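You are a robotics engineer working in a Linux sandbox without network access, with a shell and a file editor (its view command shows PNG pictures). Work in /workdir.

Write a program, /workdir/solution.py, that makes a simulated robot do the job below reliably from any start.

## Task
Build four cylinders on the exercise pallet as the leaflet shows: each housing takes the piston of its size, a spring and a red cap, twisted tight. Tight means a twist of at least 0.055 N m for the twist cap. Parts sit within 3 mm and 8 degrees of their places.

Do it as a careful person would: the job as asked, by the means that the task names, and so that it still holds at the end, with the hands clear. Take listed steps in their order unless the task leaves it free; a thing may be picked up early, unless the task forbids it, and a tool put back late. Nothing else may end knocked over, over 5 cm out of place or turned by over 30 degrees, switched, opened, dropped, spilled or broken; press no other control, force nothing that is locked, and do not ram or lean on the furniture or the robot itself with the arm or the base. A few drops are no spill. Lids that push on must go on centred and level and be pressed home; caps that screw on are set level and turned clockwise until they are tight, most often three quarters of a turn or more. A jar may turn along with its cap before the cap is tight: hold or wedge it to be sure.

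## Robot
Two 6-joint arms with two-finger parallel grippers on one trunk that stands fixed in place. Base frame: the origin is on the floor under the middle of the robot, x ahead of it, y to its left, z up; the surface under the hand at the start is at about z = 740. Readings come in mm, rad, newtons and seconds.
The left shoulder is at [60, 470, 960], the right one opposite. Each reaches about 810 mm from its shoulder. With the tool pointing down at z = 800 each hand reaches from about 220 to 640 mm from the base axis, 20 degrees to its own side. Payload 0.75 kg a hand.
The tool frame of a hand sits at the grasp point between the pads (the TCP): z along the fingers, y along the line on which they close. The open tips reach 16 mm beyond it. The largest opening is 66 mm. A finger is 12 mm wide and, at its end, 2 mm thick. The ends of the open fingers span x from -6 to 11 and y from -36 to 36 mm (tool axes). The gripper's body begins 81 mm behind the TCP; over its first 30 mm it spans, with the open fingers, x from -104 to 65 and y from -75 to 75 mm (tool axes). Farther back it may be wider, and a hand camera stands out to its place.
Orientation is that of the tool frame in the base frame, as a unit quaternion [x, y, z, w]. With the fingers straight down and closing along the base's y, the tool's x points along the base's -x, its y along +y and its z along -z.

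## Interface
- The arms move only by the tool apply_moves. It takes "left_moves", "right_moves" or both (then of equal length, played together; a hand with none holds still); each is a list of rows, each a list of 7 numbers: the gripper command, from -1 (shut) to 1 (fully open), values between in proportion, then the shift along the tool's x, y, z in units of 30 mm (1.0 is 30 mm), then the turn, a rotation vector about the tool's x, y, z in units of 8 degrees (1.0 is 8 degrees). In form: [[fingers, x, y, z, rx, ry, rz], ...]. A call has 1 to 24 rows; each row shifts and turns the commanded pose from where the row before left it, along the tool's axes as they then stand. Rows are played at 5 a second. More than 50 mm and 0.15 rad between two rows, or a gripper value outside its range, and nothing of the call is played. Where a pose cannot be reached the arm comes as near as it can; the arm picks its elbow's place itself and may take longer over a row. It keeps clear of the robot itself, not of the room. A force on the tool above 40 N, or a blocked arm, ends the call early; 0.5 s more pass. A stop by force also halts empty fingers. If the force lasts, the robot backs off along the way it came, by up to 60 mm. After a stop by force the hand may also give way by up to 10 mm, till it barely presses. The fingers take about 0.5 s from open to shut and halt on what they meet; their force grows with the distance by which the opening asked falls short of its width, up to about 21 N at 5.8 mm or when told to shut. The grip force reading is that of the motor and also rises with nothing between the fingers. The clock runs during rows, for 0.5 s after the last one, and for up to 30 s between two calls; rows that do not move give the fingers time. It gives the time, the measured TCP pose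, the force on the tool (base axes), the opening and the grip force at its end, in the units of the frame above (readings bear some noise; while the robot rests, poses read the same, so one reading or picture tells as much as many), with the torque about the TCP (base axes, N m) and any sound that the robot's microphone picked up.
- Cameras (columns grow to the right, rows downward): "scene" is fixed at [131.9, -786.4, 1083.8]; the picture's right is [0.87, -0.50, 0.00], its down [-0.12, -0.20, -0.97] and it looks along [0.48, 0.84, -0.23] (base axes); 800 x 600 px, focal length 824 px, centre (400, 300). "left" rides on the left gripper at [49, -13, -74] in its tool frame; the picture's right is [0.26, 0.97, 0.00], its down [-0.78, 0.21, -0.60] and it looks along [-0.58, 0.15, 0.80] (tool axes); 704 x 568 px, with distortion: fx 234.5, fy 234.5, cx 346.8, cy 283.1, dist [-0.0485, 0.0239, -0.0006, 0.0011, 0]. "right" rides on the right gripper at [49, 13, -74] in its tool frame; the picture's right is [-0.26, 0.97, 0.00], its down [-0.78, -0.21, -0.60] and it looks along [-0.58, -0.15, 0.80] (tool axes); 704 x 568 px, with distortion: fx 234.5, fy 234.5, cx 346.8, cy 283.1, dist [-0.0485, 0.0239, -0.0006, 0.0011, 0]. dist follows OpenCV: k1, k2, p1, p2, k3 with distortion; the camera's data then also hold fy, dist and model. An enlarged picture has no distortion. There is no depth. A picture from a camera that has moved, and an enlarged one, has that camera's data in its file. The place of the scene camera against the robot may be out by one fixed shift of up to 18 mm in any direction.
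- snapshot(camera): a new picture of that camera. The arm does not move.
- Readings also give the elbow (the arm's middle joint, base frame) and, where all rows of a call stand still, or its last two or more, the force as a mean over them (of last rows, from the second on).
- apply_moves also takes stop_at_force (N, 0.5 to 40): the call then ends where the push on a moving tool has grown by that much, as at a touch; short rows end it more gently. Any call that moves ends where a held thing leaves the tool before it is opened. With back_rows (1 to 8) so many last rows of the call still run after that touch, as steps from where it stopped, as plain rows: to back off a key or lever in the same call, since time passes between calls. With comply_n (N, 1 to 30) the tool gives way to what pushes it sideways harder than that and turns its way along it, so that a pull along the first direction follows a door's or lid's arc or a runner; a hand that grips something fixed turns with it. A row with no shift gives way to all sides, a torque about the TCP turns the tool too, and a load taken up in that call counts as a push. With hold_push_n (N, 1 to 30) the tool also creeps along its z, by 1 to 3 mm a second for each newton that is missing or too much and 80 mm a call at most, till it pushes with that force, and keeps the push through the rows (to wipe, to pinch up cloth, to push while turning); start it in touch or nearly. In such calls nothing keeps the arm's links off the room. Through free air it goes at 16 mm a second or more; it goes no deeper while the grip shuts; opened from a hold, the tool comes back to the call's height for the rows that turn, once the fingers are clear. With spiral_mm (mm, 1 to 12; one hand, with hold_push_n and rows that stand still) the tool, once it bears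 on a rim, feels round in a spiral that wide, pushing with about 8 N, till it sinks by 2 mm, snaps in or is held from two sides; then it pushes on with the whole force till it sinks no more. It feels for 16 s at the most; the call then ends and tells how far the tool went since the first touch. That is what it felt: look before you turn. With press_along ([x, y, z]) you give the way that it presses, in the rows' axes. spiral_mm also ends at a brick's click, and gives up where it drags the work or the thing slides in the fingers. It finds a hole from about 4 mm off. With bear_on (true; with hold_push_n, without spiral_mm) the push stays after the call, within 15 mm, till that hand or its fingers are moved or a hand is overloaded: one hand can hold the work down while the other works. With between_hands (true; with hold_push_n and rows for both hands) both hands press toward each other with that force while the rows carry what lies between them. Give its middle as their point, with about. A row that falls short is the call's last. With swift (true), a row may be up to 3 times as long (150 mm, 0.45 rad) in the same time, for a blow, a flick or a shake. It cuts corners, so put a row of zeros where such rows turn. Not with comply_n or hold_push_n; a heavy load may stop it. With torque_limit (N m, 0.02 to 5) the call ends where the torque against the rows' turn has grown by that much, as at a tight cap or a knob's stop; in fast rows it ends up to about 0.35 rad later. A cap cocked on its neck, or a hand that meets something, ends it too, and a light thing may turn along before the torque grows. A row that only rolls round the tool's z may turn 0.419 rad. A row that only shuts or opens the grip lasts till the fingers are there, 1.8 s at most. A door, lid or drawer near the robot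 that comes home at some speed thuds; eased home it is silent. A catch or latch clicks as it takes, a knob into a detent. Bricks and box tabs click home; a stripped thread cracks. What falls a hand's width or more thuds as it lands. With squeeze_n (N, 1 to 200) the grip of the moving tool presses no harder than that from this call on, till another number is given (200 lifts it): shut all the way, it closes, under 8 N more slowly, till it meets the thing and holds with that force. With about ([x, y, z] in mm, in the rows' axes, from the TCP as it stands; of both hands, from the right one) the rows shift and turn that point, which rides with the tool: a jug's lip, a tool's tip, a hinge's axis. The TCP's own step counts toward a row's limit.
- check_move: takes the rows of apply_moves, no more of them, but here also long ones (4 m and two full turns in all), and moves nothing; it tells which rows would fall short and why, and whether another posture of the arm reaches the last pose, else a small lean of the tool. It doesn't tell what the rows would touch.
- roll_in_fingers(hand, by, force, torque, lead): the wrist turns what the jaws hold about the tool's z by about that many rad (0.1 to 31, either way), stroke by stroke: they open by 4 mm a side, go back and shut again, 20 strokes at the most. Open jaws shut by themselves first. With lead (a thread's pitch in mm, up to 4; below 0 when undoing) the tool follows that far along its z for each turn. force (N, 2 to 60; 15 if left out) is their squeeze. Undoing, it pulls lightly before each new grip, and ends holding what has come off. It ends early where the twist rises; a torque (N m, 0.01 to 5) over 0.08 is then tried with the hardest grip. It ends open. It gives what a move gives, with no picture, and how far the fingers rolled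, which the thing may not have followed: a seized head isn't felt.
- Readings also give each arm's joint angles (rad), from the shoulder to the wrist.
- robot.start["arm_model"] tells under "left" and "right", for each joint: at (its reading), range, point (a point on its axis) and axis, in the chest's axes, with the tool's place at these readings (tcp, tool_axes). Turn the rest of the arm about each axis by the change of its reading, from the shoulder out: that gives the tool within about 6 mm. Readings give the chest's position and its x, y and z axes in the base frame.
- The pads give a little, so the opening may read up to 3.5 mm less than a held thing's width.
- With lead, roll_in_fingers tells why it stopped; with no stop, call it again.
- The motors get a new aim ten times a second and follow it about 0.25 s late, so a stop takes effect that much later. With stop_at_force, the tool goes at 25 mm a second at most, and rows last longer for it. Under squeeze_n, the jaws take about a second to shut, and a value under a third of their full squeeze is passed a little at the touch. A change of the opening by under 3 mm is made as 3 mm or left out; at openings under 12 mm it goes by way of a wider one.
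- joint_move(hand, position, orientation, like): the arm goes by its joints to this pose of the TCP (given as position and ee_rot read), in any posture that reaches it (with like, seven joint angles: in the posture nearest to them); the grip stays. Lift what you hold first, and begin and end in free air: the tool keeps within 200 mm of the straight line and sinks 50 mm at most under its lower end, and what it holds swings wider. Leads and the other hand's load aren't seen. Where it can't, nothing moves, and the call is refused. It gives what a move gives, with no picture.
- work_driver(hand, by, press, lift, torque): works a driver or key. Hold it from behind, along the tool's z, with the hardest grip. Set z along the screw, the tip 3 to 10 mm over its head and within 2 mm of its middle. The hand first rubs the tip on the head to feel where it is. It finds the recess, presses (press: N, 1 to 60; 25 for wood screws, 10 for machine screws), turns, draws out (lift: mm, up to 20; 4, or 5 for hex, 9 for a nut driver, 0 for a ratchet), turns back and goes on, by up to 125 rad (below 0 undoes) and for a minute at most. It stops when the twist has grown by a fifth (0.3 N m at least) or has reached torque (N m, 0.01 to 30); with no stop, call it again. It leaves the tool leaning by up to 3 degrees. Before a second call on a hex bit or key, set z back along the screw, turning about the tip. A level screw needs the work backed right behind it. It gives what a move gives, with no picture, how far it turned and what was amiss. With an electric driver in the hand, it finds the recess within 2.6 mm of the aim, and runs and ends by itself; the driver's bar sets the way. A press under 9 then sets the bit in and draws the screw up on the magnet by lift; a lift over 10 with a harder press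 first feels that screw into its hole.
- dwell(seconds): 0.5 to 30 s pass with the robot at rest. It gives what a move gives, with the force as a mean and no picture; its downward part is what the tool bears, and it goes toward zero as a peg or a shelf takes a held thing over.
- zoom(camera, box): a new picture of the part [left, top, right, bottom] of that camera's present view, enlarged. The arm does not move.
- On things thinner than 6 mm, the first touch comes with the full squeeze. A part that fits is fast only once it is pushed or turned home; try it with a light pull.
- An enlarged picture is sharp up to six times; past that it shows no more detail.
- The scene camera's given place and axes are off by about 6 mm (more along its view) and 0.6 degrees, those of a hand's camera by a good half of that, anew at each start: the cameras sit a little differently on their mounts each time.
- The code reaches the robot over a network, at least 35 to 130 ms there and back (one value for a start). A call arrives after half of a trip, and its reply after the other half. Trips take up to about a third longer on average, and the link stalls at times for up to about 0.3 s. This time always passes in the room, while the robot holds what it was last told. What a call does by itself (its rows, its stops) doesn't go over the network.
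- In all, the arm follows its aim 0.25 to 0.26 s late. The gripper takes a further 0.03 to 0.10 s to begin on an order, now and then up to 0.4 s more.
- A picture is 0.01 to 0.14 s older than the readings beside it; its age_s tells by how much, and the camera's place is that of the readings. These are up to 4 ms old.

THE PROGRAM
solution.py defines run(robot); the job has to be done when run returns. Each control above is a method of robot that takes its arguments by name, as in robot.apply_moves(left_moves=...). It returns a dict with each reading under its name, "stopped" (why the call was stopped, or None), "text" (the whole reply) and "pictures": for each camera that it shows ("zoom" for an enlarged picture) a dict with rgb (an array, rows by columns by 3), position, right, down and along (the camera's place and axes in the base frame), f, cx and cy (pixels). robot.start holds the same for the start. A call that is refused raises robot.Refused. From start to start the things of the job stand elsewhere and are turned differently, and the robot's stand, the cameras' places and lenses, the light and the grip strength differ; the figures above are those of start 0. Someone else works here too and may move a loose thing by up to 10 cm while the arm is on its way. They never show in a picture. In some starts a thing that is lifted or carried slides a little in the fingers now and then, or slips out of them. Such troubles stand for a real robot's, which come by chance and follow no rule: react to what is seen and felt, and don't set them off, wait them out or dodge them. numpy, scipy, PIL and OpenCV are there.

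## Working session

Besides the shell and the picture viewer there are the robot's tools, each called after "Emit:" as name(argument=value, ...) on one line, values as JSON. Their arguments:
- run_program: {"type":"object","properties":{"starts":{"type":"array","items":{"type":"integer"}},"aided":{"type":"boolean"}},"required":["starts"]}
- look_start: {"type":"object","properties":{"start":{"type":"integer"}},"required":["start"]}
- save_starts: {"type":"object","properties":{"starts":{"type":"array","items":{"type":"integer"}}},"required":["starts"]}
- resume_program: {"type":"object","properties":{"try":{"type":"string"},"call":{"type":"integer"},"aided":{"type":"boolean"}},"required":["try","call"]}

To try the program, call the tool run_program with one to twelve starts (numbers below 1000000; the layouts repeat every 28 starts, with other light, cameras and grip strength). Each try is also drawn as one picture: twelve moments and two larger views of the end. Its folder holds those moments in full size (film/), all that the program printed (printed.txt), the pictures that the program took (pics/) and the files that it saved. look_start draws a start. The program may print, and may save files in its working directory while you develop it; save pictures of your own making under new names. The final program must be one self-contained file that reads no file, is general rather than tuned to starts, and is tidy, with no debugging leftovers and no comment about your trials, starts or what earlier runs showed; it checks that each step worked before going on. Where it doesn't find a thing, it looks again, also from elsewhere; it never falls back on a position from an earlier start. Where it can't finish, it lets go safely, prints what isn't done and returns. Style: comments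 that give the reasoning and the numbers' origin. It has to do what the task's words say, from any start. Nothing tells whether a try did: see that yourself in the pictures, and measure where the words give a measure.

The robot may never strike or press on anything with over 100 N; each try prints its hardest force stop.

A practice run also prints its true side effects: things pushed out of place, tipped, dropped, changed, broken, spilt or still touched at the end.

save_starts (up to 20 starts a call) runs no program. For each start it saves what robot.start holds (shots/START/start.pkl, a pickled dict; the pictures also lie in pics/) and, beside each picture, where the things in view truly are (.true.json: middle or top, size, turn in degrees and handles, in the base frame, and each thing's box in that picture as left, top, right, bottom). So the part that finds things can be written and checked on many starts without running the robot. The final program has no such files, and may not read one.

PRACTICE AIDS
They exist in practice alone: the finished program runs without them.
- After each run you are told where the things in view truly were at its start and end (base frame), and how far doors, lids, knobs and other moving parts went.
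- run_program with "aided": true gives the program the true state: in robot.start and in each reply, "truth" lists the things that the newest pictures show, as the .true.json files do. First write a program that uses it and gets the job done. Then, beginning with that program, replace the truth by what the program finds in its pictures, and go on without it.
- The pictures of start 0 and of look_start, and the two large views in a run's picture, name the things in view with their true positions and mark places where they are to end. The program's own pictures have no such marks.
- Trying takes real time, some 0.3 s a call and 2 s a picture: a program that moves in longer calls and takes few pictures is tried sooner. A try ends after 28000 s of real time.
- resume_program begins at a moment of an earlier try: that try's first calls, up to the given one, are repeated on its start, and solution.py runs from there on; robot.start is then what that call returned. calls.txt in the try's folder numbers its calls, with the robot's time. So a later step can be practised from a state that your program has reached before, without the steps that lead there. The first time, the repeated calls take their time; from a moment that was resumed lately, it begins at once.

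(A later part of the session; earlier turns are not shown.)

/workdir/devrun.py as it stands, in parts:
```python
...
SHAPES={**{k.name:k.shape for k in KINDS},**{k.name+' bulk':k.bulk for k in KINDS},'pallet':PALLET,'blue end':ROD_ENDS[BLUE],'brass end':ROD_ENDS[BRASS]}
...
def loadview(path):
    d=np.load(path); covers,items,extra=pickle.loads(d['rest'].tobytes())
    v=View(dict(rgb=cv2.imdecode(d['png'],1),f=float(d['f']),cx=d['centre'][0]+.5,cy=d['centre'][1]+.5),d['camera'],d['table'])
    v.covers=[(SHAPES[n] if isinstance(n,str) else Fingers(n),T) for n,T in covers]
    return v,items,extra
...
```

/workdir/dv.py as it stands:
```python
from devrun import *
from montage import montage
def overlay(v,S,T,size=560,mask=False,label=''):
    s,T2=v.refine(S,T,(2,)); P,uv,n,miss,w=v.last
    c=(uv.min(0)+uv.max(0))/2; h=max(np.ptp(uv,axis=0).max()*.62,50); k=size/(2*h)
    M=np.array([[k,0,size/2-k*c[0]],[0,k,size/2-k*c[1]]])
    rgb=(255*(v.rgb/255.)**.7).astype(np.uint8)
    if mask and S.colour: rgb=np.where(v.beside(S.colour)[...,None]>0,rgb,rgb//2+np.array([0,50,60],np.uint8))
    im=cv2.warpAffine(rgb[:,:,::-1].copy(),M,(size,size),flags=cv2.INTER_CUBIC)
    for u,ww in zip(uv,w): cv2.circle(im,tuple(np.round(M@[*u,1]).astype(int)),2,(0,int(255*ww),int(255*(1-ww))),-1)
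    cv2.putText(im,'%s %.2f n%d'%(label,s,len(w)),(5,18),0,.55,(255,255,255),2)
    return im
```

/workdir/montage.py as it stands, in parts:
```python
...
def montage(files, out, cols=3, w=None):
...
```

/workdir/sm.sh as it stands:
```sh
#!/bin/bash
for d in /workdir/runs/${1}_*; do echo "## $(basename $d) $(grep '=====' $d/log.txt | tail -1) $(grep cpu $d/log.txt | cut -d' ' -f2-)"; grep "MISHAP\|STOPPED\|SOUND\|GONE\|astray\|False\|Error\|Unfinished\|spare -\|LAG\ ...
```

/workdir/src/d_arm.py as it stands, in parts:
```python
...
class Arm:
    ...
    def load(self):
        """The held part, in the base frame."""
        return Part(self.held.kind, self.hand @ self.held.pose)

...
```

Emit:
run_program(starts=[141,142,143,144])

```text
start 141: the program ran to its end; ended at 582 s after 416 calls; force stops 0; side effects: none; picture: runs/049_start141/film.png
truly, at the start (base frame, mm): narrow housing middle [635.0, 418.0, 760.0], turned 81.0 degrees; narrow piston middle [485.0, 358.0, 760.0], turned 154.0 degrees; piston spring middle [504.0, -177.0, 756.0], turned -130.0 degrees; wide housing middle [483.0, 230.0, 760.0], turned -176.0 degrees; wide piston middle [677.0, 251.0, 755.0], turned 124.0 degrees; piston spring middle [553.0, -330.0, 756.0], turned -79.0 degrees; wide housing middle [542.0, 342.0, 760.0], turned -61.0 degrees; wide piston middle [612.0, 284.0, 760.0], turned -90.0 degrees; piston spring middle [498.0, -277.0, 756.0], turned 136.0 degrees; wide housing middle [629.0, 190.0, 760.0], turned 35.0 degrees; wide piston middle [454.0, 440.0, 755.0], turned -48.0 degrees; piston spring middle [483.0, -233.0, 756.0], turned -29.0 degrees; twist cap middle [602.0, -132.0, 762.0], turned -88.0 degrees; twist cap middle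 [604.0, -201.0, 762.0], turned -63.0 degrees; twist cap middle [606.0, -271.0, 762.0], turned -38.0 degrees; twist cap middle [608.0, -341.0, 762.0], turned -13.0 degrees
truly, at the end (base frame, mm): narrow housing middle [576.0, 68.0, 801.0], turned 15.0 degrees; narrow piston middle [576.0, 68.0, 804.0], turned -71.0 degrees; piston spring middle [504.0, -177.0, 756.0], turned -130.0 degrees; wide housing middle [576.0, 0.0, 801.0], turned -68.0 degrees; wide piston middle [465.0, 69.0, 804.0], turned 117.0 degrees; piston spring middle [553.0, -330.0, 756.0], turned -79.0 degrees; wide housing middle [465.0, 1.0, 801.0], turned 40.0 degrees; wide piston middle [576.0, 1.0, 804.0], turned 169.0 degrees; piston spring middle [498.0, -277.0, 756.0], turned 136.0 degrees; wide housing middle [466.0, 68.0, 801.0], turned 20.0 degrees; wide piston middle [454.0, 440.0, 755.0], turned -48.0 degrees; piston spring middle [483.0, -233.0, 756.0], turned -29.0 degrees; twist cap middle [602.0, -132.0, 762.0], turned -88.0 degrees; twist cap middle [604.0, -201.0, 762.0], turned -63.0 degrees; twist cap middle [606.0, -271.0, 762.0], turned -38.0 degrees; twist cap middle [608.0, -341.0, 762.0], turned -13.0 degrees
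stop
calls 416 real 701

start 142: the program ran to its end; ended at 794 s after 531 calls; force stops 0; side effects: cy spring is still touched; picture: runs/049_start142/film.png
truly, at the start (base frame, mm): narrow housing middle [467.0, 232.0, 760.0], turned -71.0 degrees; narrow piston middle [621.0, 329.0, 760.0], turned 71.0 degrees; piston spring middle [646.0, -358.0, 756.0], turned -17.0 degrees; wide housing middle [645.0, 200.0, 760.0], turned 97.0 degrees; piston spring middle [476.0, -188.0, 756.0], turned -70.0 degrees; wide housing middle [452.0, 307.0, 757.0], turned 48.0 degrees; wide piston middle [589.0, 133.0, 747.0], turned 16.0 degrees; piston spring middle [495.0, -289.0, 756.0], turned -100.0 degrees; wide housing middle [671.0, 272.0, 759.0], turned -4.0 degrees; wide piston middle [621.0, 276.0, 760.0], turned -168.0 degrees; piston spring middle [457.0, -351.0, 756.0], turned -36.0 degrees; twist cap middle [599.0, -134.0, 762.0], turned -91.0 degrees; twist cap middle [598.0, -204.0, 762.0], turned -66.0 degrees; twist cap middle [597.0, -274.0, 762.0], turned -41.0 degrees; twist cap middle [595.0, -343.0, 762.0], turned -16.0 degrees; exercise pallet middle [520.0, 35.0, 772.0], turned -90.0 degrees
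truly, at the end (base frame, mm): narrow housing middle [577.0, 68.0, 801.0], turned 58.0 degrees; narrow piston middle [577.0, 68.0, 804.0], turned 63.0 degrees; piston spring middle [646.0, -358.0, 756.0], turned -17.0 degrees; wide housing middle [576.0, 0.0, 801.0], turned 11.0 degrees; wide piston middle [465.0, -1.0, 804.0], turned -93.0 degrees; piston spring middle [386.0, 39.0, 747.0], turned -166.0 degrees; wide housing middle [465.0, 68.0, 801.0], turned 158.0 degrees; wide piston middle [576.0, 1.0, 804.0], turned 175.0 degrees; piston spring middle [575.0, 70.0, 827.0], turned 157.0 degrees; wide housing middle [465.0, 0.0, 801.0], turned -53.0 degrees; wide piston middle [465.0, 67.0, 804.0], turned 161.0 degrees; piston spring middle [576.0, 68.0, 804.0], turned 129.0 degrees; twist cap middle [599.0, -134.0, 762.0], turned -91.0 degrees; twist cap middle [598.0, -204.0, 762.0], turned -66.0 degrees; twist cap middle [597.0, -274.0, 762.0], turned -41.0 degrees; twist cap middle [595.0, -343.0, 762.0], turned -16.0 degrees
stop
calls 531 real 912

start 143: the program ran to its end; ended at 1160 s after 841 calls; force stops 0; side effects: none; picture: runs/049_start143/film.png
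truly, at the start (base frame, mm): narrow housing middle [456.0, 254.0, 758.0], turned 127.0 degrees; narrow piston middle [639.0, 257.0, 760.0], turned -16.0 degrees; piston spring middle [673.0, -90.0, 748.0], turned 0.0 degrees; wide housing middle [601.0, 170.0, 760.0], turned -77.0 degrees; wide piston middle [438.0, 315.0, 747.0], turned 39.0 degrees; piston spring middle [558.0, -171.0, 756.0], turned -122.0 degrees; wide housing middle [483.0, 424.0, 760.0], turned -31.0 degrees; wide piston middle [587.0, 469.0, 748.0], turned -35.0 degrees; piston spring middle [427.0, -280.0, 748.0], turned -157.0 degrees; wide housing middle [604.0, 324.0, 760.0], turned 118.0 degrees; wide piston middle [566.0, 253.0, 760.0], turned -173.0 degrees; piston spring middle [472.0, -233.0, 756.0], turned -53.0 degrees; twist cap middle [610.0, -126.0, 762.0], turned -90.0 degrees; twist cap middle [610.0, -195.0, 762.0], turned -65.0 degrees; twist cap middle [610.0, -265.0, 762.0], turned -40.0 degrees; twist cap middle [610.0, -334.0, 762.0], turned -15.0 degrees
truly, at the end (base frame, mm): narrow housing middle [577.0, 68.0, 801.0], turned -108.0 degrees; narrow piston middle [577.0, 68.0, 804.0], turned 33.0 degrees; wide housing middle [576.0, 0.0, 801.0], turned -134.0 degrees; wide piston middle [576.0, 0.0, 804.0], turned 158.0 degrees; wide housing middle [464.0, 1.0, 801.0], turned 57.0 degrees; piston spring middle [427.0, -280.0, 748.0], turned -157.0 degrees; piston spring middle [577.0, 1.0, 804.0], turned 94.0 degrees; twist cap middle [607.0, -126.0, 762.0], turned -89.0 degrees; twist cap middle [608.0, -195.0, 762.0], turned -64.0 degrees; twist cap middle [609.0, -265.0, 762.0], turned -39.0 degrees; twist cap middle [609.0, -335.0, 762.0], turned -14.0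 degrees; air hose middle [602.0, 575.0, 743.0]; air hose middle [601.0, 511.0, 743.0]; hose plug middle [498.0, 557.0, 746.0], turned 90.0 degrees; hose plug middle [498.0, 528.0, 746.0], turned -90.0 degrees; hose plug middle [501.0, 590.0, 746.0], turned -87.0 degrees
stop
calls 841 real 1445

start 144: the program ran to its end; ended at 779 s after 590 calls; force stops 0; side effects: none; picture: runs/049_start144/film.png
truly, at the start (base frame, mm): narrow housing middle [455.0, 279.0, 758.0], turned 122.0 degrees; narrow piston middle [508.0, 368.0, 760.0], turned -172.0 degrees; piston spring middle [498.0, -116.0, 756.0], turned 151.0 degrees; wide housing middle [628.0, 250.0, 760.0], turned 34.0 degrees; wide piston middle [530.0, 221.0, 760.0], turned -94.0 degrees; piston spring middle [495.0, -155.0, 756.0], turned 178.0 degrees; wide housing middle [459.0, 399.0, 758.0], turned -102.0 degrees; wide piston middle [571.0, 471.0, 747.0], turned -4.0 degrees; piston spring middle [434.0, -257.0, 748.0], turned -125.0 degrees; wide housing middle [609.0, 361.0, 760.0], turned 136.0 degrees; wide piston middle [663.0, 329.0, 760.0], turned -113.0 degrees; piston spring middle [504.0, -228.0, 756.0], turned 165.0 degrees; twist cap middle [610.0, -126.0, 762.0], turned -90.0 degrees; twist cap middle [610.0, -195.0, 762.0], turned -65.0 degrees; twist cap middle [610.0, -265.0, 762.0], turned -40.0 degrees; twist cap middle [610.0, -334.0, 762.0], turned -15.0 degrees
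truly, at the end (base frame, mm): narrow housing middle [577.0, 68.0, 801.0], turned -109.0 degrees; narrow piston middle [577.0, 68.0, 804.0], turned -56.0 degrees; wide housing middle [576.0, 1.0, 801.0], turned -38.0 degrees; wide piston middle [576.0, 1.0, 804.0], turned 169.0 degrees; wide housing middle [464.0, 68.0, 801.0], turned -8.0 degrees; wide piston middle [465.0, 0.0, 804.0], turned -48.0 degrees; piston spring middle [434.0, -257.0, 748.0], turned -125.0 degrees; wide housing middle [465.0, 1.0, 801.0], turned 102.0 degrees; wide piston middle [464.0, 68.0, 804.0], turned -143.0 degrees; twist cap middle [610.0, -126.0, 762.0], turned -90.0 degrees; twist cap middle [610.0, -195.0, 762.0], turned -65.0 degrees; twist cap middle [610.0, -265.0, 762.0], turned -40.0 degrees; twist cap middle [610.0, -334.0, 762.0], turned -15.0 degrees; air hose middle [601.0, -505.0, 743.0]; air hose middle [601.0, -440.0, 743.0]; hose plug middle [498.0, -523.0, 746.0], turned 90.0 degrees
stop
calls 590 real 1037
```

```bash
cd /workdir && ./sm.sh 049 120 24
```

```text
## 049_start141 #245 ===== 1 near right t 349 real 405 cpu 51.68
#155 MISHAP the brass piston is not where it was
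#248 MISHAP no way to grasp the blue piston
#252   GONE blue piston [452.6 442.2 757.3]
#267 LAG left [  0.5 -28.2  47.9   0.4 -24.2   1.9] [-0.3  0.9  0.6 -0.   1.4  0. ]
#332 MISHAP no way to grasp the blue piston
#340   GONE blue piston [452.3 441.6 757.7]
#355 LAG left [ -1.4 -31.4  52.2   0.9 -27.3   1.9] [-0.3  0.9  0.6 -0.   1.4  0. ]
#406 LAG left [  0.9 -33.6  57.6  -5.1 -31.4   0.4] [-0.3  0.9  0.6  0.   1.4  0. ]
#414 MISHAP no way to grasp the blue piston

## 049_start142 #360 ===== 2 far left t 529 real 594 cpu 51.53
#76 MISHAP the yellow housing is not where it was
#203   set down 0.47 tilt 101.17
#226   set down -0.38 tilt 4.78
#292 LAG left [ -0.4  -1.7  12.5  12.4   1.7 -56.2] [-0.4  0.4  2.2  1.1  0.6 -3. ]
#292 MISHAP a joint would come to its end
#298 MISHAP no way to grasp the blue piston
#309 MISHAP the arm fell short
#329   set down 0.17 tilt 2.03
#381   set down -0.11 tilt 0.68
#396 MISHAP the black spring is not where it was
#426   down [ 3.1  0.3 26.5] spare -4.96 tilt [-0.2 -0.1]
#434   set down 0.06 tilt 0.57
#462   down [ 3.1  0.8 26. ] spare -4.54 tilt [0.1 0. ]
#478  seated? black spring False 0.59 [-0.2 -0.  -0.3] tilt 0.00
#481  seated? black spring False 0.57 [ 0.   0.2 -0.3] tilt 0.00
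#482  astray 0.20 [10.2  4.2 22.2] tilt 78.96
#508   down [ 3.1  0.7 22.7] spare -1.21 tilt [0.1 0.3]
#525   down [ 2.5  0.6 26. ] spare -4.49 tilt [-0.2  0.1]

## 049_start143 #670 ===== 2 near right t 964 real 1169 cpu 139.72
#175   down [21.7  3.7 20.3] spare -1.33 tilt [-44.6 -11. ]
#182   set down 0.77 tilt 55.81
#200   set down -0.56 tilt 102.84
#222   set down 0.29 tilt 14.33
#246   down [ 1.2  0.7 24.5] spare -5.46 tilt [4.  0.2]
#281   set down -0.03 tilt 5.22
#355 LAG left [84.8  4.6 -0.1  3.9  4.1 -0.1] [ 0.3  1.   1.  -0.7  1.5 -1. ]
#355 MISHAP the arm fell short
#357 LAG left [  0.3 -50.2  -3.4   3.5  -2.8   9.1] [ 0.3  1.   1.  -0.7  1.5 -1. ]
#362 LAG left [ 84.9   5.3   0.6 -13.1   5.2   2.6] [ 0.3  1.   1.  -0.7  1.5 -1. ]
#362 MISHAP the arm fell short
#364 LAG left [ -0.5 -45.5  -6.6   4.3  -4.1   0.2] [ 0.3  1.   1.  -0.7  1.5 -1. ]
#370 LAG left [82.4  3.2  4.7 -9.3  3.   4.5] [ 0.3  1.   1.  -0.7  1.5 -1. ]
#370 MISHAP the arm fell short
#373 STOPPED stopped (left hand): the arm was blocked; the commanded pose is now the measured one
#384 MISHAP the blue piston is not where it was
#417 LAG left [ -0.3  37.2 -13.2  58.3 -11.  -32.8] [-0.9  0.6  1.6 -0.4  0.7 -2. ]
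#419 LAG left [  3.5  34.4  -6.1  61.3 -12.6 -34.1] [-0.9  0.7  1.6 -0.5  0.7 -1.9]
#430   set down 0.16 tilt 107.00
#432 LAG left [  1.6  35.7  -7.4  56.1 -16.1 -28. ] [-0.9  0.6  1.6 -0.6  0.7 -1.8]
#456   set down 0.01 tilt 1.06
#462 LAG left [ -2.3  16.2  -4.   71.7  14.3 -61.9] [-1.   0.5  1.7 -0.1  0.5  0.2]
#464 LAG left [ -4.8   5.1   0.4  92.7   9.3 -83.9] [-1.   0.5  1.8 -0.1  0.5  0.2]
#464 MISHAP the arm fell short

## 049_start144 #419 ===== 2 near right t 594 real 707 cpu 116.06
#248 LAG left [63.  -1.5  7.  18.5 -5.3 -3. ] [ 0.3  1.   1.1 -0.6  1.4 -1. ]
#273   set down 0.12 tilt 11.17
#328   set down 0.43 tilt 0.22
```

```bash
cd /workdir && sed -n '/===== 1 near right/,$p' runs/049_start141/log.txt | cut -c1-150 | head -70
```

```text
#245 ===== 1 near right t 349 real 405
#245   travel left [447.6 458.6 901.5] lift 0 rows 15 q [-0.   0.1  2.  -0.   0.9  0. ]
#248   recognise blue piston 0.64 [452.6 442.2 757.3] tilt 22.31 low 742.36 tint 1.00
#248 MISHAP no way to grasp the blue piston
#249   travel left [448.8 459.1 901.5] lift 0 rows 2 q [-0.   0.1  2.  -0.   0.9  0. ]
#252   recognise blue piston 0.49 [450.9 441.1 755.8] tilt 31.52 low 740.35 tint 1.00
#252   GONE blue piston [452.6 442.2 757.3]
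#252   travel left [369.1 459.1 901.5] lift 0 rows 4 q [-0.  -0.1  2.2 -0.   0.9  0.1]
#254   travel left [445.9 528.1 901.5] lift 0 rows 5 q [ 0.1  0.1  1.9 -0.   0.9  0. ]
#257   recognise black spring 0.18 [511.6 535.2 705.4] tilt 88.70 low 698.39 tint 1.00
#258   recognise black spring 0.20 [497.1 494.3 741. ] tilt 4.23 low 731.75 tint 1.00
#258   travel left [451.8 389.5 901.5] lift 0 rows 6 q [-0.2  0.1  1.9 -0.   0.9  0. ]
#261   recognise blue piston 0.20 [577.8 533.5 670. ] tilt 26.42 low 654.73 tint 0.04
#261   travel left [518.7 459.  901.5] lift 0 rows 5 q [-0.   0.3  1.7 -0.   1.   0. ]
#264   recognise blue piston 0.55 [580.8 521.8 759.3] tilt 106.43 low 751.84 tint 0.12
#264   travel left [472.2 273.4 901.5] lift 0 rows 8 q [-0.4  0.3  1.7 -0.   1.   0. ]
#266   travel left [630.1 273.6 901.5] lift 0 rows 10 q [-0.3  0.9  0.7 -0.   1.4  0. ]
#267 LAG left [  0.5 -28.2  47.9   0.4 -24.2   1.9] [-0.3  0.9  0.6 -0.   1.4  0. ]
#268   travel left [466.6 423.5 901.5] lift 0 rows 12 q [-0.1  0.2  1.9 -0.   0.9  0. ]
#270   travel left [625.9 423.4 901.5] lift 0 rows 9 q [-0.1  0.7  1.  -0.   1.3  0. ]
#272   travel left [330. 329. 900.] lift 0 rows 12 q [-0.5 -0.1  2.1  0.   1.1 -0.5]
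#273   travel right [ 470.1 -197.4  903.3] lift 0 rows 9 q [ 0.6  0.4  1.5 -0.   1.1  0. ]
#276   recognise black spring 0.66 [ 504.5 -175.3  756.9] tilt 0.26 low 748.16 tint 1.00
#277   recognise black spring 0.51 [ 482.3 -232.   757.7] tilt 0.41 low 748.94 tint 1.00
#277   travel right [ 616.8 -203.2  902.1] lift 0 rows 8 q [ 0.4  0.8  0.7 -0.   1.3  0. ]
#280   recognise red cap 0.78 [ 605.1 -269.4  763.1] tilt 2.54 low 758.43 tint 1.00
#281   recognise red cap 0.80 [ 603.4 -199.5  762.6] tilt 4.02 low 757.59 tint 1.00
#282   recognise red cap 0.85 [ 601.4 -129.9  763.3] tilt 0.21 low 759.20 tint 1.00
#282   travel right [ 466.1 -347.2  903.3] lift 0 rows 10 q [ 0.3  0.2  1.8 -0.   1.   0. ]
#284   travel right [ 625.  -347.   903.3] lift 0 rows 9 q [ 0.2  0.7  0.9 -0.   1.3  0. ]
#287   recognise red cap 0.85 [ 608.  -338.1  763.2] tilt 4.05 low 758.20 tint 1.00
#287   travel right [ 330. -329.  900.] lift 0 rows 11 q [ 0.5 -0.   2.1 -0.   1.1  0.5]
#288   travel left [461.4 552.  901.5] lift 0 rows 10 q [ 0.2  0.2  1.9 -0.   0.9  0. ]
#291   recognise black spring 0.18 [509.  565.  705.9] tilt 89.69 low 698.99 tint 1.00
#291   travel left [622.1 552.3 901.5] lift 0 rows 9 q [ 0.1  0.7  1.  -0.   1.3  0. ]
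#294   recognise blue piston 0.51 [598.6 537.2 752.8] tilt 96.18 low 744.24 tint 0.33
#295   recognise blue piston 0.43 [621.1 531.  767.7] tilt 94.12 low 758.57 tint 0.12
#295   travel left [330. 329. 900.] lift 0 rows 14 q [-0.5 -0.1  2.1  0.   1.1 -0.5]
#296   travel right [ 462.1 -475.8  903.3] lift 0 rows 8 q [-0.   0.1  1.9 -0.   0.9  0. ]
#299   recognise black spring 0.17 [ 507.2 -416.3  726.4] tilt 90.23 low 719.56 tint 1.00
#300   recognise black spring 0.17 [ 517.2 -488.7  704.1] tilt 8.79 low 694.42 tint 1.00
#301   recognise black spring 0.31 [ 549.5 -451.8  614.3] tilt 22.02 low 603.63 tint 1.00
#301   travel right [ 622.1 -475.8  903.3] lift 0 rows 8 q [-0.   0.7  1.1 -0.   1.2  0. ]
#304   recognise blue piston 0.53 [ 600.6 -463.4  760.4] tilt 94.43 low 751.52 tint 0.31
#305   recognise blue piston 0.38 [ 632.8 -457.4  749.3] tilt 91.91 low 740.01 tint 0.12
#305   travel right [356.   24.5 903.3] lift 0 rows 20 q [ 1.   0.7  1.  -0.   1.3  0. ]
#307   travel right [ 330. -329.  900.] lift 0 rows 13 q [ 0.5 -0.   2.1 -0.   1.1  0.5]
#308   travel left [356.1 232.1 901.5] lift 0 rows 10 q [-0.7  0.1  2.  -0.   0.9  0. ]
#310   travel left [330. 329. 900.] lift 0 rows 10 q [-0.5 -0.1  2.1  0.   1.1 -0.5]
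#311   travel right [ 353.3 -156.7  903.3] lift 0 rows 11 q [ 0.8  0.2  1.8 -0.   1.   0. ]
#313   travel right [ 330. -329.  900.] lift 0 rows 11 q [ 0.5 -0.   2.1 -0.   1.1  0.5]
#314   travel left [348.2 413.7 901.5] lift 0 rows 6 q [-0.2 -0.2  2.3 -0.   0.9  0.1]
#316   travel left [330. 329. 900.] lift 0 rows 6 q [-0.5 -0.1  2.1  0.   1.1 -0.5]
#317   travel right [ 348.2 -337.5  903.3] lift 0 rows 7 q [ 0.4 -0.1  2.2 -0.   0.9 -0. ]
#319   travel right [606.3 -23.9 880.2] lift 0 rows 15 q [0.7 0.9 0.8 0.  0.7 0. ]
#321   travel right [ 330. -329.  900.] lift 0 rows 15 q [ 0.5 -0.   2.1 -0.   1.1  0.5]
#322   travel left [472.2 273.4 901.5] lift 0 rows 7 q [-0.4  0.3  1.7 -0.   1.   0. ]
#324   travel left [630.1 273.6 901.5] lift 0 rows 10 q [-0.3  0.9  0.7 -0.   1.4  0. ]
#326   travel left [466.6 423.5 901.5] lift 0 rows 12 q [-0.1  0.2  1.9 -0.   0.9  0. ]
#329   recognise blue piston 0.63 [451.4 442.  757. ] tilt 30.91 low 741.51 tint 1.00
#330   recognise blue piston 0.50 [535.  546.1 746.4] tilt 122.59 low 736.27 tint 0.12
#331   recognise blue piston 0.47 [529.4 483.5 744.1] tilt 108.39 low 736.17 tint 0.12
#332   recognise blue piston 0.52 [557.  477.6 747. ] tilt 114.41 low 738.08 tint 0.12
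#332 MISHAP no way to grasp the blue piston
#333   travel left [447.6 458.9 901.5] lift 0 rows 3 q [-0.   0.1  2.  -0.   0.9  0. ]
#336   recognise blue piston 0.64 [452.3 441.6 757.7] tilt 22.76 low 742.73 tint 1.00
#336 MISHAP no way to grasp the blue piston
#337   travel left [448.5 458.5 901.5] lift 0 rows 2 q [-0.   0.1  2.  -0.   0.9  0. ]
#340   recognise blue piston 0.49 [451.1 440.8 756.7] tilt 30.07 low 741.34 tint 1.00
#340   GONE blue piston [452.3 441.6 757.7]
```

```bash
cd /workdir && ls runs/049_start141/ | tail -60 | tr '\n' ' '; cat montage.py
```

```text
x0360_scan.jpg x0360_scan.npz x0363_scan.jpg x0363_scan.npz x0365_scan.jpg x0365_scan.npz x0367_scan.jpg x0367_scan.npz x0369_scan.jpg x0369_scan.npz x0372_scan.jpg x0372_scan.npz x0373_rec.jpg x0373_rec.npz x0375_scan.jpg x0375_scan.npz x0376_rec.jpg x0376_rec.npz x0379_scan.jpg x0379_scan.npz x0380_rec.jpg x0380_rec.npz x0381_rec.jpg x0381_rec.npz x0382_rec.jpg x0382_rec.npz x0384_scan.jpg x0384_scan.npz x0385_rec.jpg x0385_rec.npz x0386_rec.jpg x0386_rec.npz x0388_scan.jpg x0388_scan.npz x0391_scan.jpg x0391_scan.npz x0394_scan.jpg x0394_scan.npz x0397_scan.jpg x0397_scan.npz x0400_scan.jpg x0400_scan.npz x0402_scan.jpg x0402_scan.npz x0405_scan.jpg x0405_scan.npz x0407_scan.jpg x0407_scan.npz x0409_scan.jpg x0409_scan.npz x0410_rec.jpg x0410_rec.npz x0411_rec.jpg x0411_rec.npz x0412_rec.jpg x0412_rec.npz x0413_rec.jpg x0413_rec.npz x0414_rec.jpg x0414_rec.npz import sys, cv2, numpy as np
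def montage(files, out, cols=3, w=None):
    ims=[cv2.imread(f) if isinstance(f,str) else f for f in files]
    if w: ims=[cv2.resize(i,(w,int(i.shape[0]*w/i.shape[1])),interpolation=cv2.INTER_AREA if w<i.shape[1] else cv2.INTER_CUBIC) for i in ims]
    H=max(i.shape[0] for i in ims); W=max(i.shape[1] for i in ims)
    rows=(len(ims)+cols-1)//cols
    M=np.zeros((rows*H,cols*W,3),np.uint8)
    for k,i in enumerate(ims):
        r,c=divmod(k,cols); M[r*H:r*H+i.shape[0],c*W:c*W+i.shape[1]]=i
    cv2.imwrite(out,M)
if __name__=='__main__':
    montage(sys.argv[4:],sys.argv[1],int(sys.argv[2]),int(sys.argv[3]) or None)
```

```bash
cd /workdir && cat > ov.py <<'EOF'
import sys
from dv import *
ims=[]
for f in sys.argv[2:]:
    f=glob.glob('runs/%s/x%04d_*.npz'%(glob.glob('runs/'+sys.argv[1]+'*')[0][5:],int(f)))[0]
    v,items,extra=loadview(f)
    try:
        n,T=items[0]; ims.append(overlay(v,SHAPES[n],T,size=480,label=os.path.basename(f)[1:-4]))
    except Exception as e:
        ims.append(cv2.resize(v.rgb[:,:,::-1],(480,388),interpolation=cv2.INTER_AREA))
montage(ims,'v/m.png',min(3,len(ims)))
EOF
python3 ov.py 049_start141 247 248 252; ls shots | head -3; python3 - <<'EOF'
import json,glob
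for f in glob.glob('/workdir/shots/1/*.true.json')+glob.glob('/workdir/shots/1/*/*.true.json'):
    d=json.load(open(f)); th=d['things'] if isinstance(d,dict) else d
    for t in th:
        if 'piston' in t['name'] and 'spring' not in t['name']: print(f[-22:],t)
EOF
```

```text
0
1
10
cs/000_scene.true.json {'name': 'narrow piston', 'centre': [485.0, 358.0, 760.0], 'size': [16.0, 16.0, 24.0], 'yaw': 154.0, 'tilt': 0, 'foot_top_z': [748.0, 772.0], 'box': [257, 385, 270, 397]}
cs/000_scene.true.json {'name': 'wide piston', 'centre': [677.0, 251.0, 755.0], 'size': [20.0, 19.0, 24.0], 'yaw': 124.0, 'tilt': 28, 'foot_top_z': [738.0, 772.0], 'box': [296, 232, 310, 251]}
cs/000_scene.true.json {'name': 'wide piston', 'centre': [612.0, 284.0, 760.0], 'size': [20.0, 19.0, 24.0], 'yaw': -90.0, 'tilt': 0, 'foot_top_z': [748.0, 772.0], 'box': [285, 282, 299, 297]}
cs/000_scene.true.json {'name': 'wide piston', 'centre': [454.0, 440.0, 755.0], 'size': [20.0, 19.0, 24.0], 'yaw': -48.0, 'tilt': 31, 'foot_top_z': [738.0, 773.0], 'box': [201, 421, 217, 438]}
cs/000_right.true.json {'name': 'narrow piston', 'centre': [485.0, 358.0, 760.0], 'size': [16.0, 16.0, 24.0], 'yaw': 154.0, 'tilt': 0, 'foot_top_z': [748.0, 772.0], 'box': [646, 189, 681, 205]}
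cs/000_right.true.json {'name': 'wide piston', 'centre': [677.0, 251.0, 755.0], 'size': [20.0, 19.0, 24.0], 'yaw': 124.0, 'tilt': 28, 'foot_top_z': [738.0, 772.0]}
cs/000_right.true.json {'name': 'wide piston', 'centre': [612.0, 284.0, 760.0], 'size': [20.0, 19.0, 24.0], 'yaw': -90.0, 'tilt': 0, 'foot_top_z': [748.0, 772.0]}
cs/000_right.true.json {'name': 'wide piston', 'centre': [454.0, 440.0, 755.0], 'size': [20.0, 19.0, 24.0], 'yaw': -48.0, 'tilt': 31, 'foot_top_z': [738.0, 773.0]}
ics/000_left.true.json {'name': 'narrow piston', 'centre': [485.0, 358.0, 760.0], 'size': [16.0, 16.0, 24.0], 'yaw': 154.0, 'tilt': 0, 'foot_top_z': [748.0, 772.0], 'box': [409, 264, 419, 277]}
ics/000_left.true.json {'name': 'wide piston', 'centre': [677.0, 251.0, 755.0], 'size': [20.0, 19.0, 24.0], 'yaw': 124.0, 'tilt': 28, 'foot_top_z': [738.0, 772.0], 'box': [321, 331, 331, 344]}
ics/000_left.true.json {'name': 'wide piston', 'centre': [612.0, 284.0, 760.0], 'size': [20.0, 19.0, 24.0], 'yaw': -90.0, 'tilt': 0, 'foot_top_z': [748.0, 772.0], 'box': [344, 312, 355, 326]}
ics/000_left.true.json {'name': 'wide piston', 'centre': [454.0, 440.0, 755.0], 'size': [20.0, 19.0, 24.0], 'yaw': -48.0, 'tilt': 31, 'foot_top_z': [738.0, 773.0], 'box': [460, 259, 477, 271]}
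```

View /workdir/v/m.png

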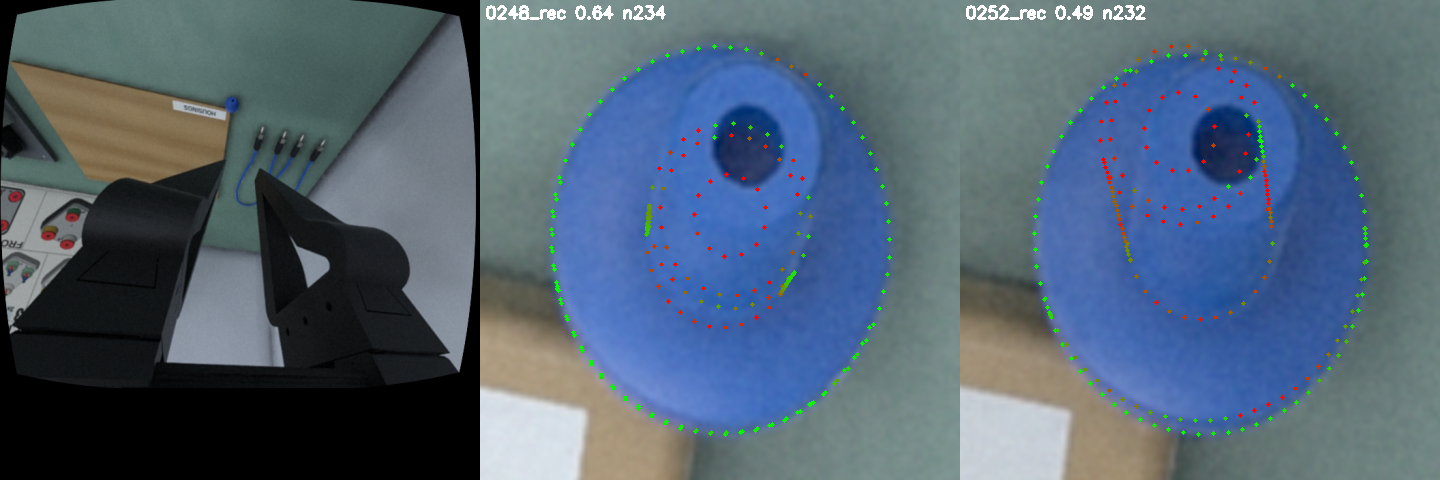

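```bash
cd /workdir && sed -n '/===== 1 near left/,$p' runs/049_start142/log.txt | grep -v "lower\|home\|recognise\|housing" | cut -c1-150 | head -120
```

```text
#257 ===== 1 near left t 380 real 431
#257   travel left [619.2 286.3 901.2] lift 0 rows 11 q [-0.3  0.8  0.8  0.   1.3  0.1]
#260  grasp left cost 0.20 lean 20.00 pitch 20.00 way [ 0.6 -0.  -1. ] open 24.50
#260   travel left [609.7 279.4 804.5] lift 0 rows 6 q [-0.3  0.7  1.3 -0.1  0.8  0.3]
#262   watch blue piston 0.80 moved [-0.1 -0.1 -0.5] tilt 0.65 low 748.70
#266   watch blue piston 0.72 moved [0.2 0.3 0. ] tilt 0.77 low 748.70
#267   shut miss [-0.4 -1.1 -0.7] w 7.00
#268   travel left [451.4  71.8 851.8] lift 0.05 rows 12 q [-0.8  0.6  1.3  0.   1.   0. ]
#270   held 0.72 slid [-0.4 -0.  -0.2] swung 1.54 pitch 18.83 w 7.00 y -0.18
#280   held 0.74 slid [-0. -0.  0.] swung 0.00 pitch 18.83 w 7.00 y -0.18
#280   down [ 0.5  0.9 17.1] spare 1.88 tilt [6.9 0. ]
#284  seated? blue piston True 0.62 [-0.7 -0.4 -0.3] tilt 0.00
#284 ===== 1 near right t 411 real 469
#284   travel left [449.7 432.9 901.2] lift 0 rows 14 q [-0.1  0.1  1.9  0.   0.9  0.1]
#287  grasp left cost 5.00 lean 23.38 pitch 20.00 way [ 0.6  0.1 -1. ] open 24.50
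#287   travel left [443.2 408.  801.6] lift 0 rows 24 q [-0.4  0.3  2.1  0.7  0.7 -2.6]
#290   watch blue piston 0.76 moved [-0.7 -1.3 -2.6] tilt 26.82 low 740.96
#292 LAG left [ -0.4  -1.7  12.5  12.4   1.7 -56.2] [-0.4  0.4  2.2  1.1  0.6 -3. ]
#292 MISHAP a joint would come to its end
#294   travel left [449.  432.7 901.2] lift 0 rows 26 q [-0.1  0.1  2.   0.   0.9  0.1]
#298 MISHAP no way to grasp the blue piston
#299   travel left [448.  433.1 901.2] lift 0 rows 2 q [-0.1  0.1  2.   0.   0.9  0.1]
#302 MISHAP no way to grasp the blue piston
#303   travel left [448.4 433.7 901.2] lift 0 rows 2 q [-0.1  0.1  2.   0.   0.9  0.1]
#306  grasp left cost 5.83 lean 30.72 pitch 20.00 way [ 0.6  0.1 -1. ] open 24.50
#306   travel left [434.8 407.5 802.1] lift 0 rows 23 q [-0.4  0.3  2.3  1.   0.6 -2.5]
#308   watch blue piston 0.74 moved [-0.8 -1.4 -3.1] tilt 27.11 low 740.92
#309 MISHAP the arm fell short
#312   travel left [448.8 432.5 901.2] lift 0 rows 26 q [-0.1  0.1  2.   0.   0.9  0.1]
#316  grasp left cost 15.65 lean 21.68 pitch 15.00 way [ 0.6  0.1 -1. ] open 24.50
#316   travel left [442.9 431.7 801.7] lift 0 rows 22 q [ 0.   0.3  2.2 -0.6  0.5  2.6]
#318   watch blue piston 0.82 moved [-0.5  0.4 -2.8] tilt 26.81 low 740.99
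#323   watch blue piston 0.77 moved [-0.3 -0.2 -0. ] tilt 26.95 low 740.98
#324   shut miss [-0.4  1.   0.6] w 7.40
#325   travel left [344.2  33.7 780.2] lift 0.10 rows 26 q [-1.   0.6  1.6 -0.   0.7  0.1]
#328   held 0.79 slid [0.7 0.1 0.1] swung 0.66 pitch 14.91 w 7.40 y -0.10
#329   set down 0.17 tilt 2.03
#331   travel left [347.   54.  901.2] lift 0 rows 6 q [-1.   0.4  1.4  0.   1.1  0.1]
#334  grasp right cost 0.09 lean 20.00 pitch 20.00 way [ 0.1  0.6 -1. ] open 24.50
#334   travel left [330. 329. 900.] lift 0 rows 13 q [-0.5 -0.   2.1  0.   1.1 -0.4]
#335   travel right [333.4  29.7 796.7] lift 0 rows 14 q [ 1.1  0.7  1.4 -0.   0.7  0. ]
#337   watch blue piston 0.79 moved [-0.1  0.9 -1.1] tilt 0.48 low 740.40
#341   watch blue piston 0.73 moved [-0.3  0.2 -0.1] tilt 0.47 low 740.31
#342   shut miss [ 0.8 -0.   1.6] w 7.00
#343   travel right [459.5 -14.3 854.4] lift 0.05 rows 8 q [0.9 0.8 0.9 0.  1.1 0. ]
#345   held 0.68 slid [-0.9 -0.4 -0.4] swung 1.67 pitch 19.59 w 7.00 y -0.01
#356   held 0.68 slid [ 0. -0.  0.] swung 0.00 pitch 19.59 w 7.00 y -0.01
#356   down [-0.3  0.9 16.9] spare 2.07 tilt [ 7.2 -0.3]
#360  seated? blue piston True 0.55 [-0.6 -0.4 -0.6] tilt 0.00
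#360 ===== 2 far left t 529 real 594
#360   travel right [ 462.8 -200.6  903.2] lift 0 rows 9 q [ 0.6  0.4  1.5  0.   1.  -0. ]
#364  grasp right cost 7.66 lean 45.00 pitch 45.00 way [ 0.2  0.2 -1. ] open 30
#364   travel right [ 465.1 -153.5  796.7] lift 0 rows 24 q [ 0.9  1.2  0.7 -0.6  1.8  2.2]
#367   watch black spring 0.79 moved [-1.  -0.3  0.7] tilt 0.35 low 747.28
#371   watch black spring 0.71 moved [-0.7  0.1  0.6] tilt 0.41 low 747.89
#372   shut miss [-0.8 -1.1 -1. ] w 13.80
#373   travel right [344.5  34.4 773.7] lift 0.22 rows 41 q [ 0.9  0.8  1.5  1.2  0.6 -1.8]
#377   held 0.76 slid [ 0.3 -0.1  0.1] swung 0.20 pitch 44.81 w 13.80 y -0.07
#381   set down -0.11 tilt 0.68
#383   travel right [342.9  17.  903.2] lift 0 rows 17 q [ 1.   0.7  1.1  0.   1.2 -0. ]
#387  grasp left cost 0.52 lean 25.00 pitch 25.00 way [ 0.5 -0.4 -1. ] open 30
#387   travel right [ 330. -329.  900.] lift 0 rows 13 q [ 0.5 -0.   2.1  0.   1.   0.5]
#388   travel left [360.6  29.1 792.1] lift 0 rows 36 q [-0.9  1.1  0.7 -0.3  1.7  2.3]
#391   watch black spring 0.71 moved [ 0.6  0.  -3.1] tilt 0.22 low 739.34
#396   watch black spring 0.03 moved [49.4  9.2 40.5] tilt 44.32 low 777.58
#396 MISHAP the black spring is not where it was
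#398   travel left [330. 329. 900.] lift 0.05 rows 38 q [-0.5 -0.   2.1  0.   1.1 -0.4]
#401   travel right [ 485.3 -303.4  903.2] lift 0 rows 7 q [ 0.4  0.3  1.7  0.   1.  -0. ]
#407  grasp right cost 7.09 lean 45.00 pitch 45.00 way [ 0.5  0.4 -1. ] open 30
#407   travel right [ 473.2 -310.6  796.6] lift 0 rows 27 q [ 0.6  0.9  1.1 -0.5  1.7  2.5]
#410   watch black spring 0.74 moved [-0.5  0.4  0.7] tilt 0.24 low 747.28
#413   watch black spring 0.69 moved [-0.2 -0.4  0.4] tilt 0.35 low 747.64
#414   shut miss [0.2 0.7 0.7] w 13.80
#415   travel right [570.6  52.7 847.5] lift 0.10 rows 33 q [ 0.8  1.   0.8  0.   0.6 -0. ]
#418   held 0.74 slid [ 0.2 -0.1  0.1] swung 0.27 pitch 44.81 w 13.80 y -0.05
#426   held 0.72 slid [0. 0. 0.] swung 0.00 pitch 44.81 w 13.80 y -0.05
#426   down [ 3.1  0.3 26.5] spare -4.96 tilt [-0.2 -0.1]
#427   travel right [344.6  33.5 772.8] lift 0.10 rows 19 q [ 0.9  0.8  1.5  1.2  0.6 -1.8]
#429   held 0.76 slid [ 0.1 -0.  -0. ] swung 0.03 pitch 44.82 w 13.80 y -0.07
#434   set down 0.06 tilt 0.57
#436   travel right [ 444.9 -365.4  903.2] lift 0 rows 19 q [ 0.3  0.1  1.9  0.   0.9 -0. ]
#442  grasp right cost 6.97 lean 45.00 pitch 45.00 way [ 0.5  0.4 -1. ] open 30
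#442   travel right [ 473.6 -321.   797. ] lift 0 rows 28 q [ 0.5  1.   0.9 -0.4  1.8  2.6]
#445   watch black spring 0.79 moved [-1.  -0.8  0. ] tilt 0.09 low 746.96
#449   watch black spring 0.69 moved [-0.2  0.5  0.6] tilt 0.02 low 747.52
#450   shut miss [ 0.2 -0.2  0.1] w 13.80
#451   travel right [570.5  52.5 848.9] lift 0.15 rows 37 q [ 0.8  1.   0.8  0.   0.6 -0. ]
#454   held 0.74 slid [-0.2 -0.   0.4] swung 0.35 pitch 45.10 w 13.80 y -0.09
#462   held 0.72 slid [ 0.  0. -0.] swung 0.00 pitch 45.10 w 13.80 y -0.09
#462   down [ 3.1  0.8 26. ] spare -4.54 tilt [0.1 0. ]
#463   travel right [570.1  52.3 849. ] lift 0 rows 4 q [ 0.8  1.   0.8  0.   0.5 -0. ]
#465   held 0.73 slid [ 0.  0. -0.] swung 0.12 pitch 45.13 w 13.80 y -0.09
#474   held 0.64 slid [ 0.  0. -0.] swung 0.00 pitch 45.13 w 13.80 y -0.09
#474   down [ 0.4  0.7 19.4] spare 2.07 tilt [ 0.2 -0.3]
#478  seated? black spring False 0.59 [-0.2 -0.  -0.3] tilt 0.00
#478   travel right [570.8  49.9 865.4] lift 0 rows 3 q [ 0.8  1.   0.8  0.   0.6 -0. ]
#481  seated? black spring False 0.57 [ 0.   0.2 -0.3] tilt 0.00
#482  astray 0.20 [10.2  4.2 22.2] tilt 78.96
#482   travel right [343.3  20.  903.2] lift 0 rows 9 q [ 1.   0.7  1.   0.   1.2 -0. ]
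#486  grasp left cost 0.77 lean 25.00 pitch 25.00 way [ 0.5 -0.4 -1. ] open 30
#486   travel right [ 330. -329.  900.] lift 0 rows 13 q [ 0.5 -0.   2.1  0.   1.   0.5]
#487   travel left [343.4  50.  794. ] lift 0 rows 20 q [-0.9  0.5  1.7 -0.5  0.6  1.1]
#489   watch black spring 0.68 moved [ 0.4 -0.8 -5.3] tilt 0.06 low 739.04
#493   watch black spring 0.59 moved [-0.1  0.   0.4] tilt 0.40 low 739.37
#494   shut miss [-0.  -0.2 -0.2] w 13.40
#495   travel left [564.9  67.9 849.9] lift 0.05 rows 13 q [-0.7  0.8  1.   0.1  0.9  0. ]
#497   held 0.67 slid [-0.4 -0.   0.2] swung 0.32 pitch 25.13 w 13.40 y -0.03
#508   held 0.61 slid [0. 0. 0.] swung 0.00 pitch 25.13 w 13.40 y -0.03
#508   down [ 3.1  0.7 22.7] spare -1.21 tilt [0.1 0.3]
#509   travel left [564.6  68.2 850. ] lift 0 rows 3 q [-0.7  0.8  1.   0.   0.9  0. ]
#511   held 0.67 slid [ 0.1  0.  -0.1] swung 0.24 pitch 25.37 w 13.40 y -0.02
#525   held 0.65 slid [0. 0. 0.] swung 0.00 pitch 25.37 w 13.40 y -0.02
#525   down [ 2.5  0.6 26. ] spare -4.49 tilt [-0.2  0.1]
#526   travel left [564.7  68.1 850. ] lift 0 rows 3 q [-0.7  0.8  1.   0.   0.9  0. ]
#528   held 0.66 slid [-0.  -0.   0.1] swung 0.16 pitch 25.22 w 13.40 y -0.02
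#531 apply_moves 356 rows 2509 time 654.56
#531 joint_move 1 rows 0 time 0.59
#531 zoom 148 rows 0 time 174.32
#531 snapshot 26 rows 0 time 33.15
#531 cpu 51.53
```

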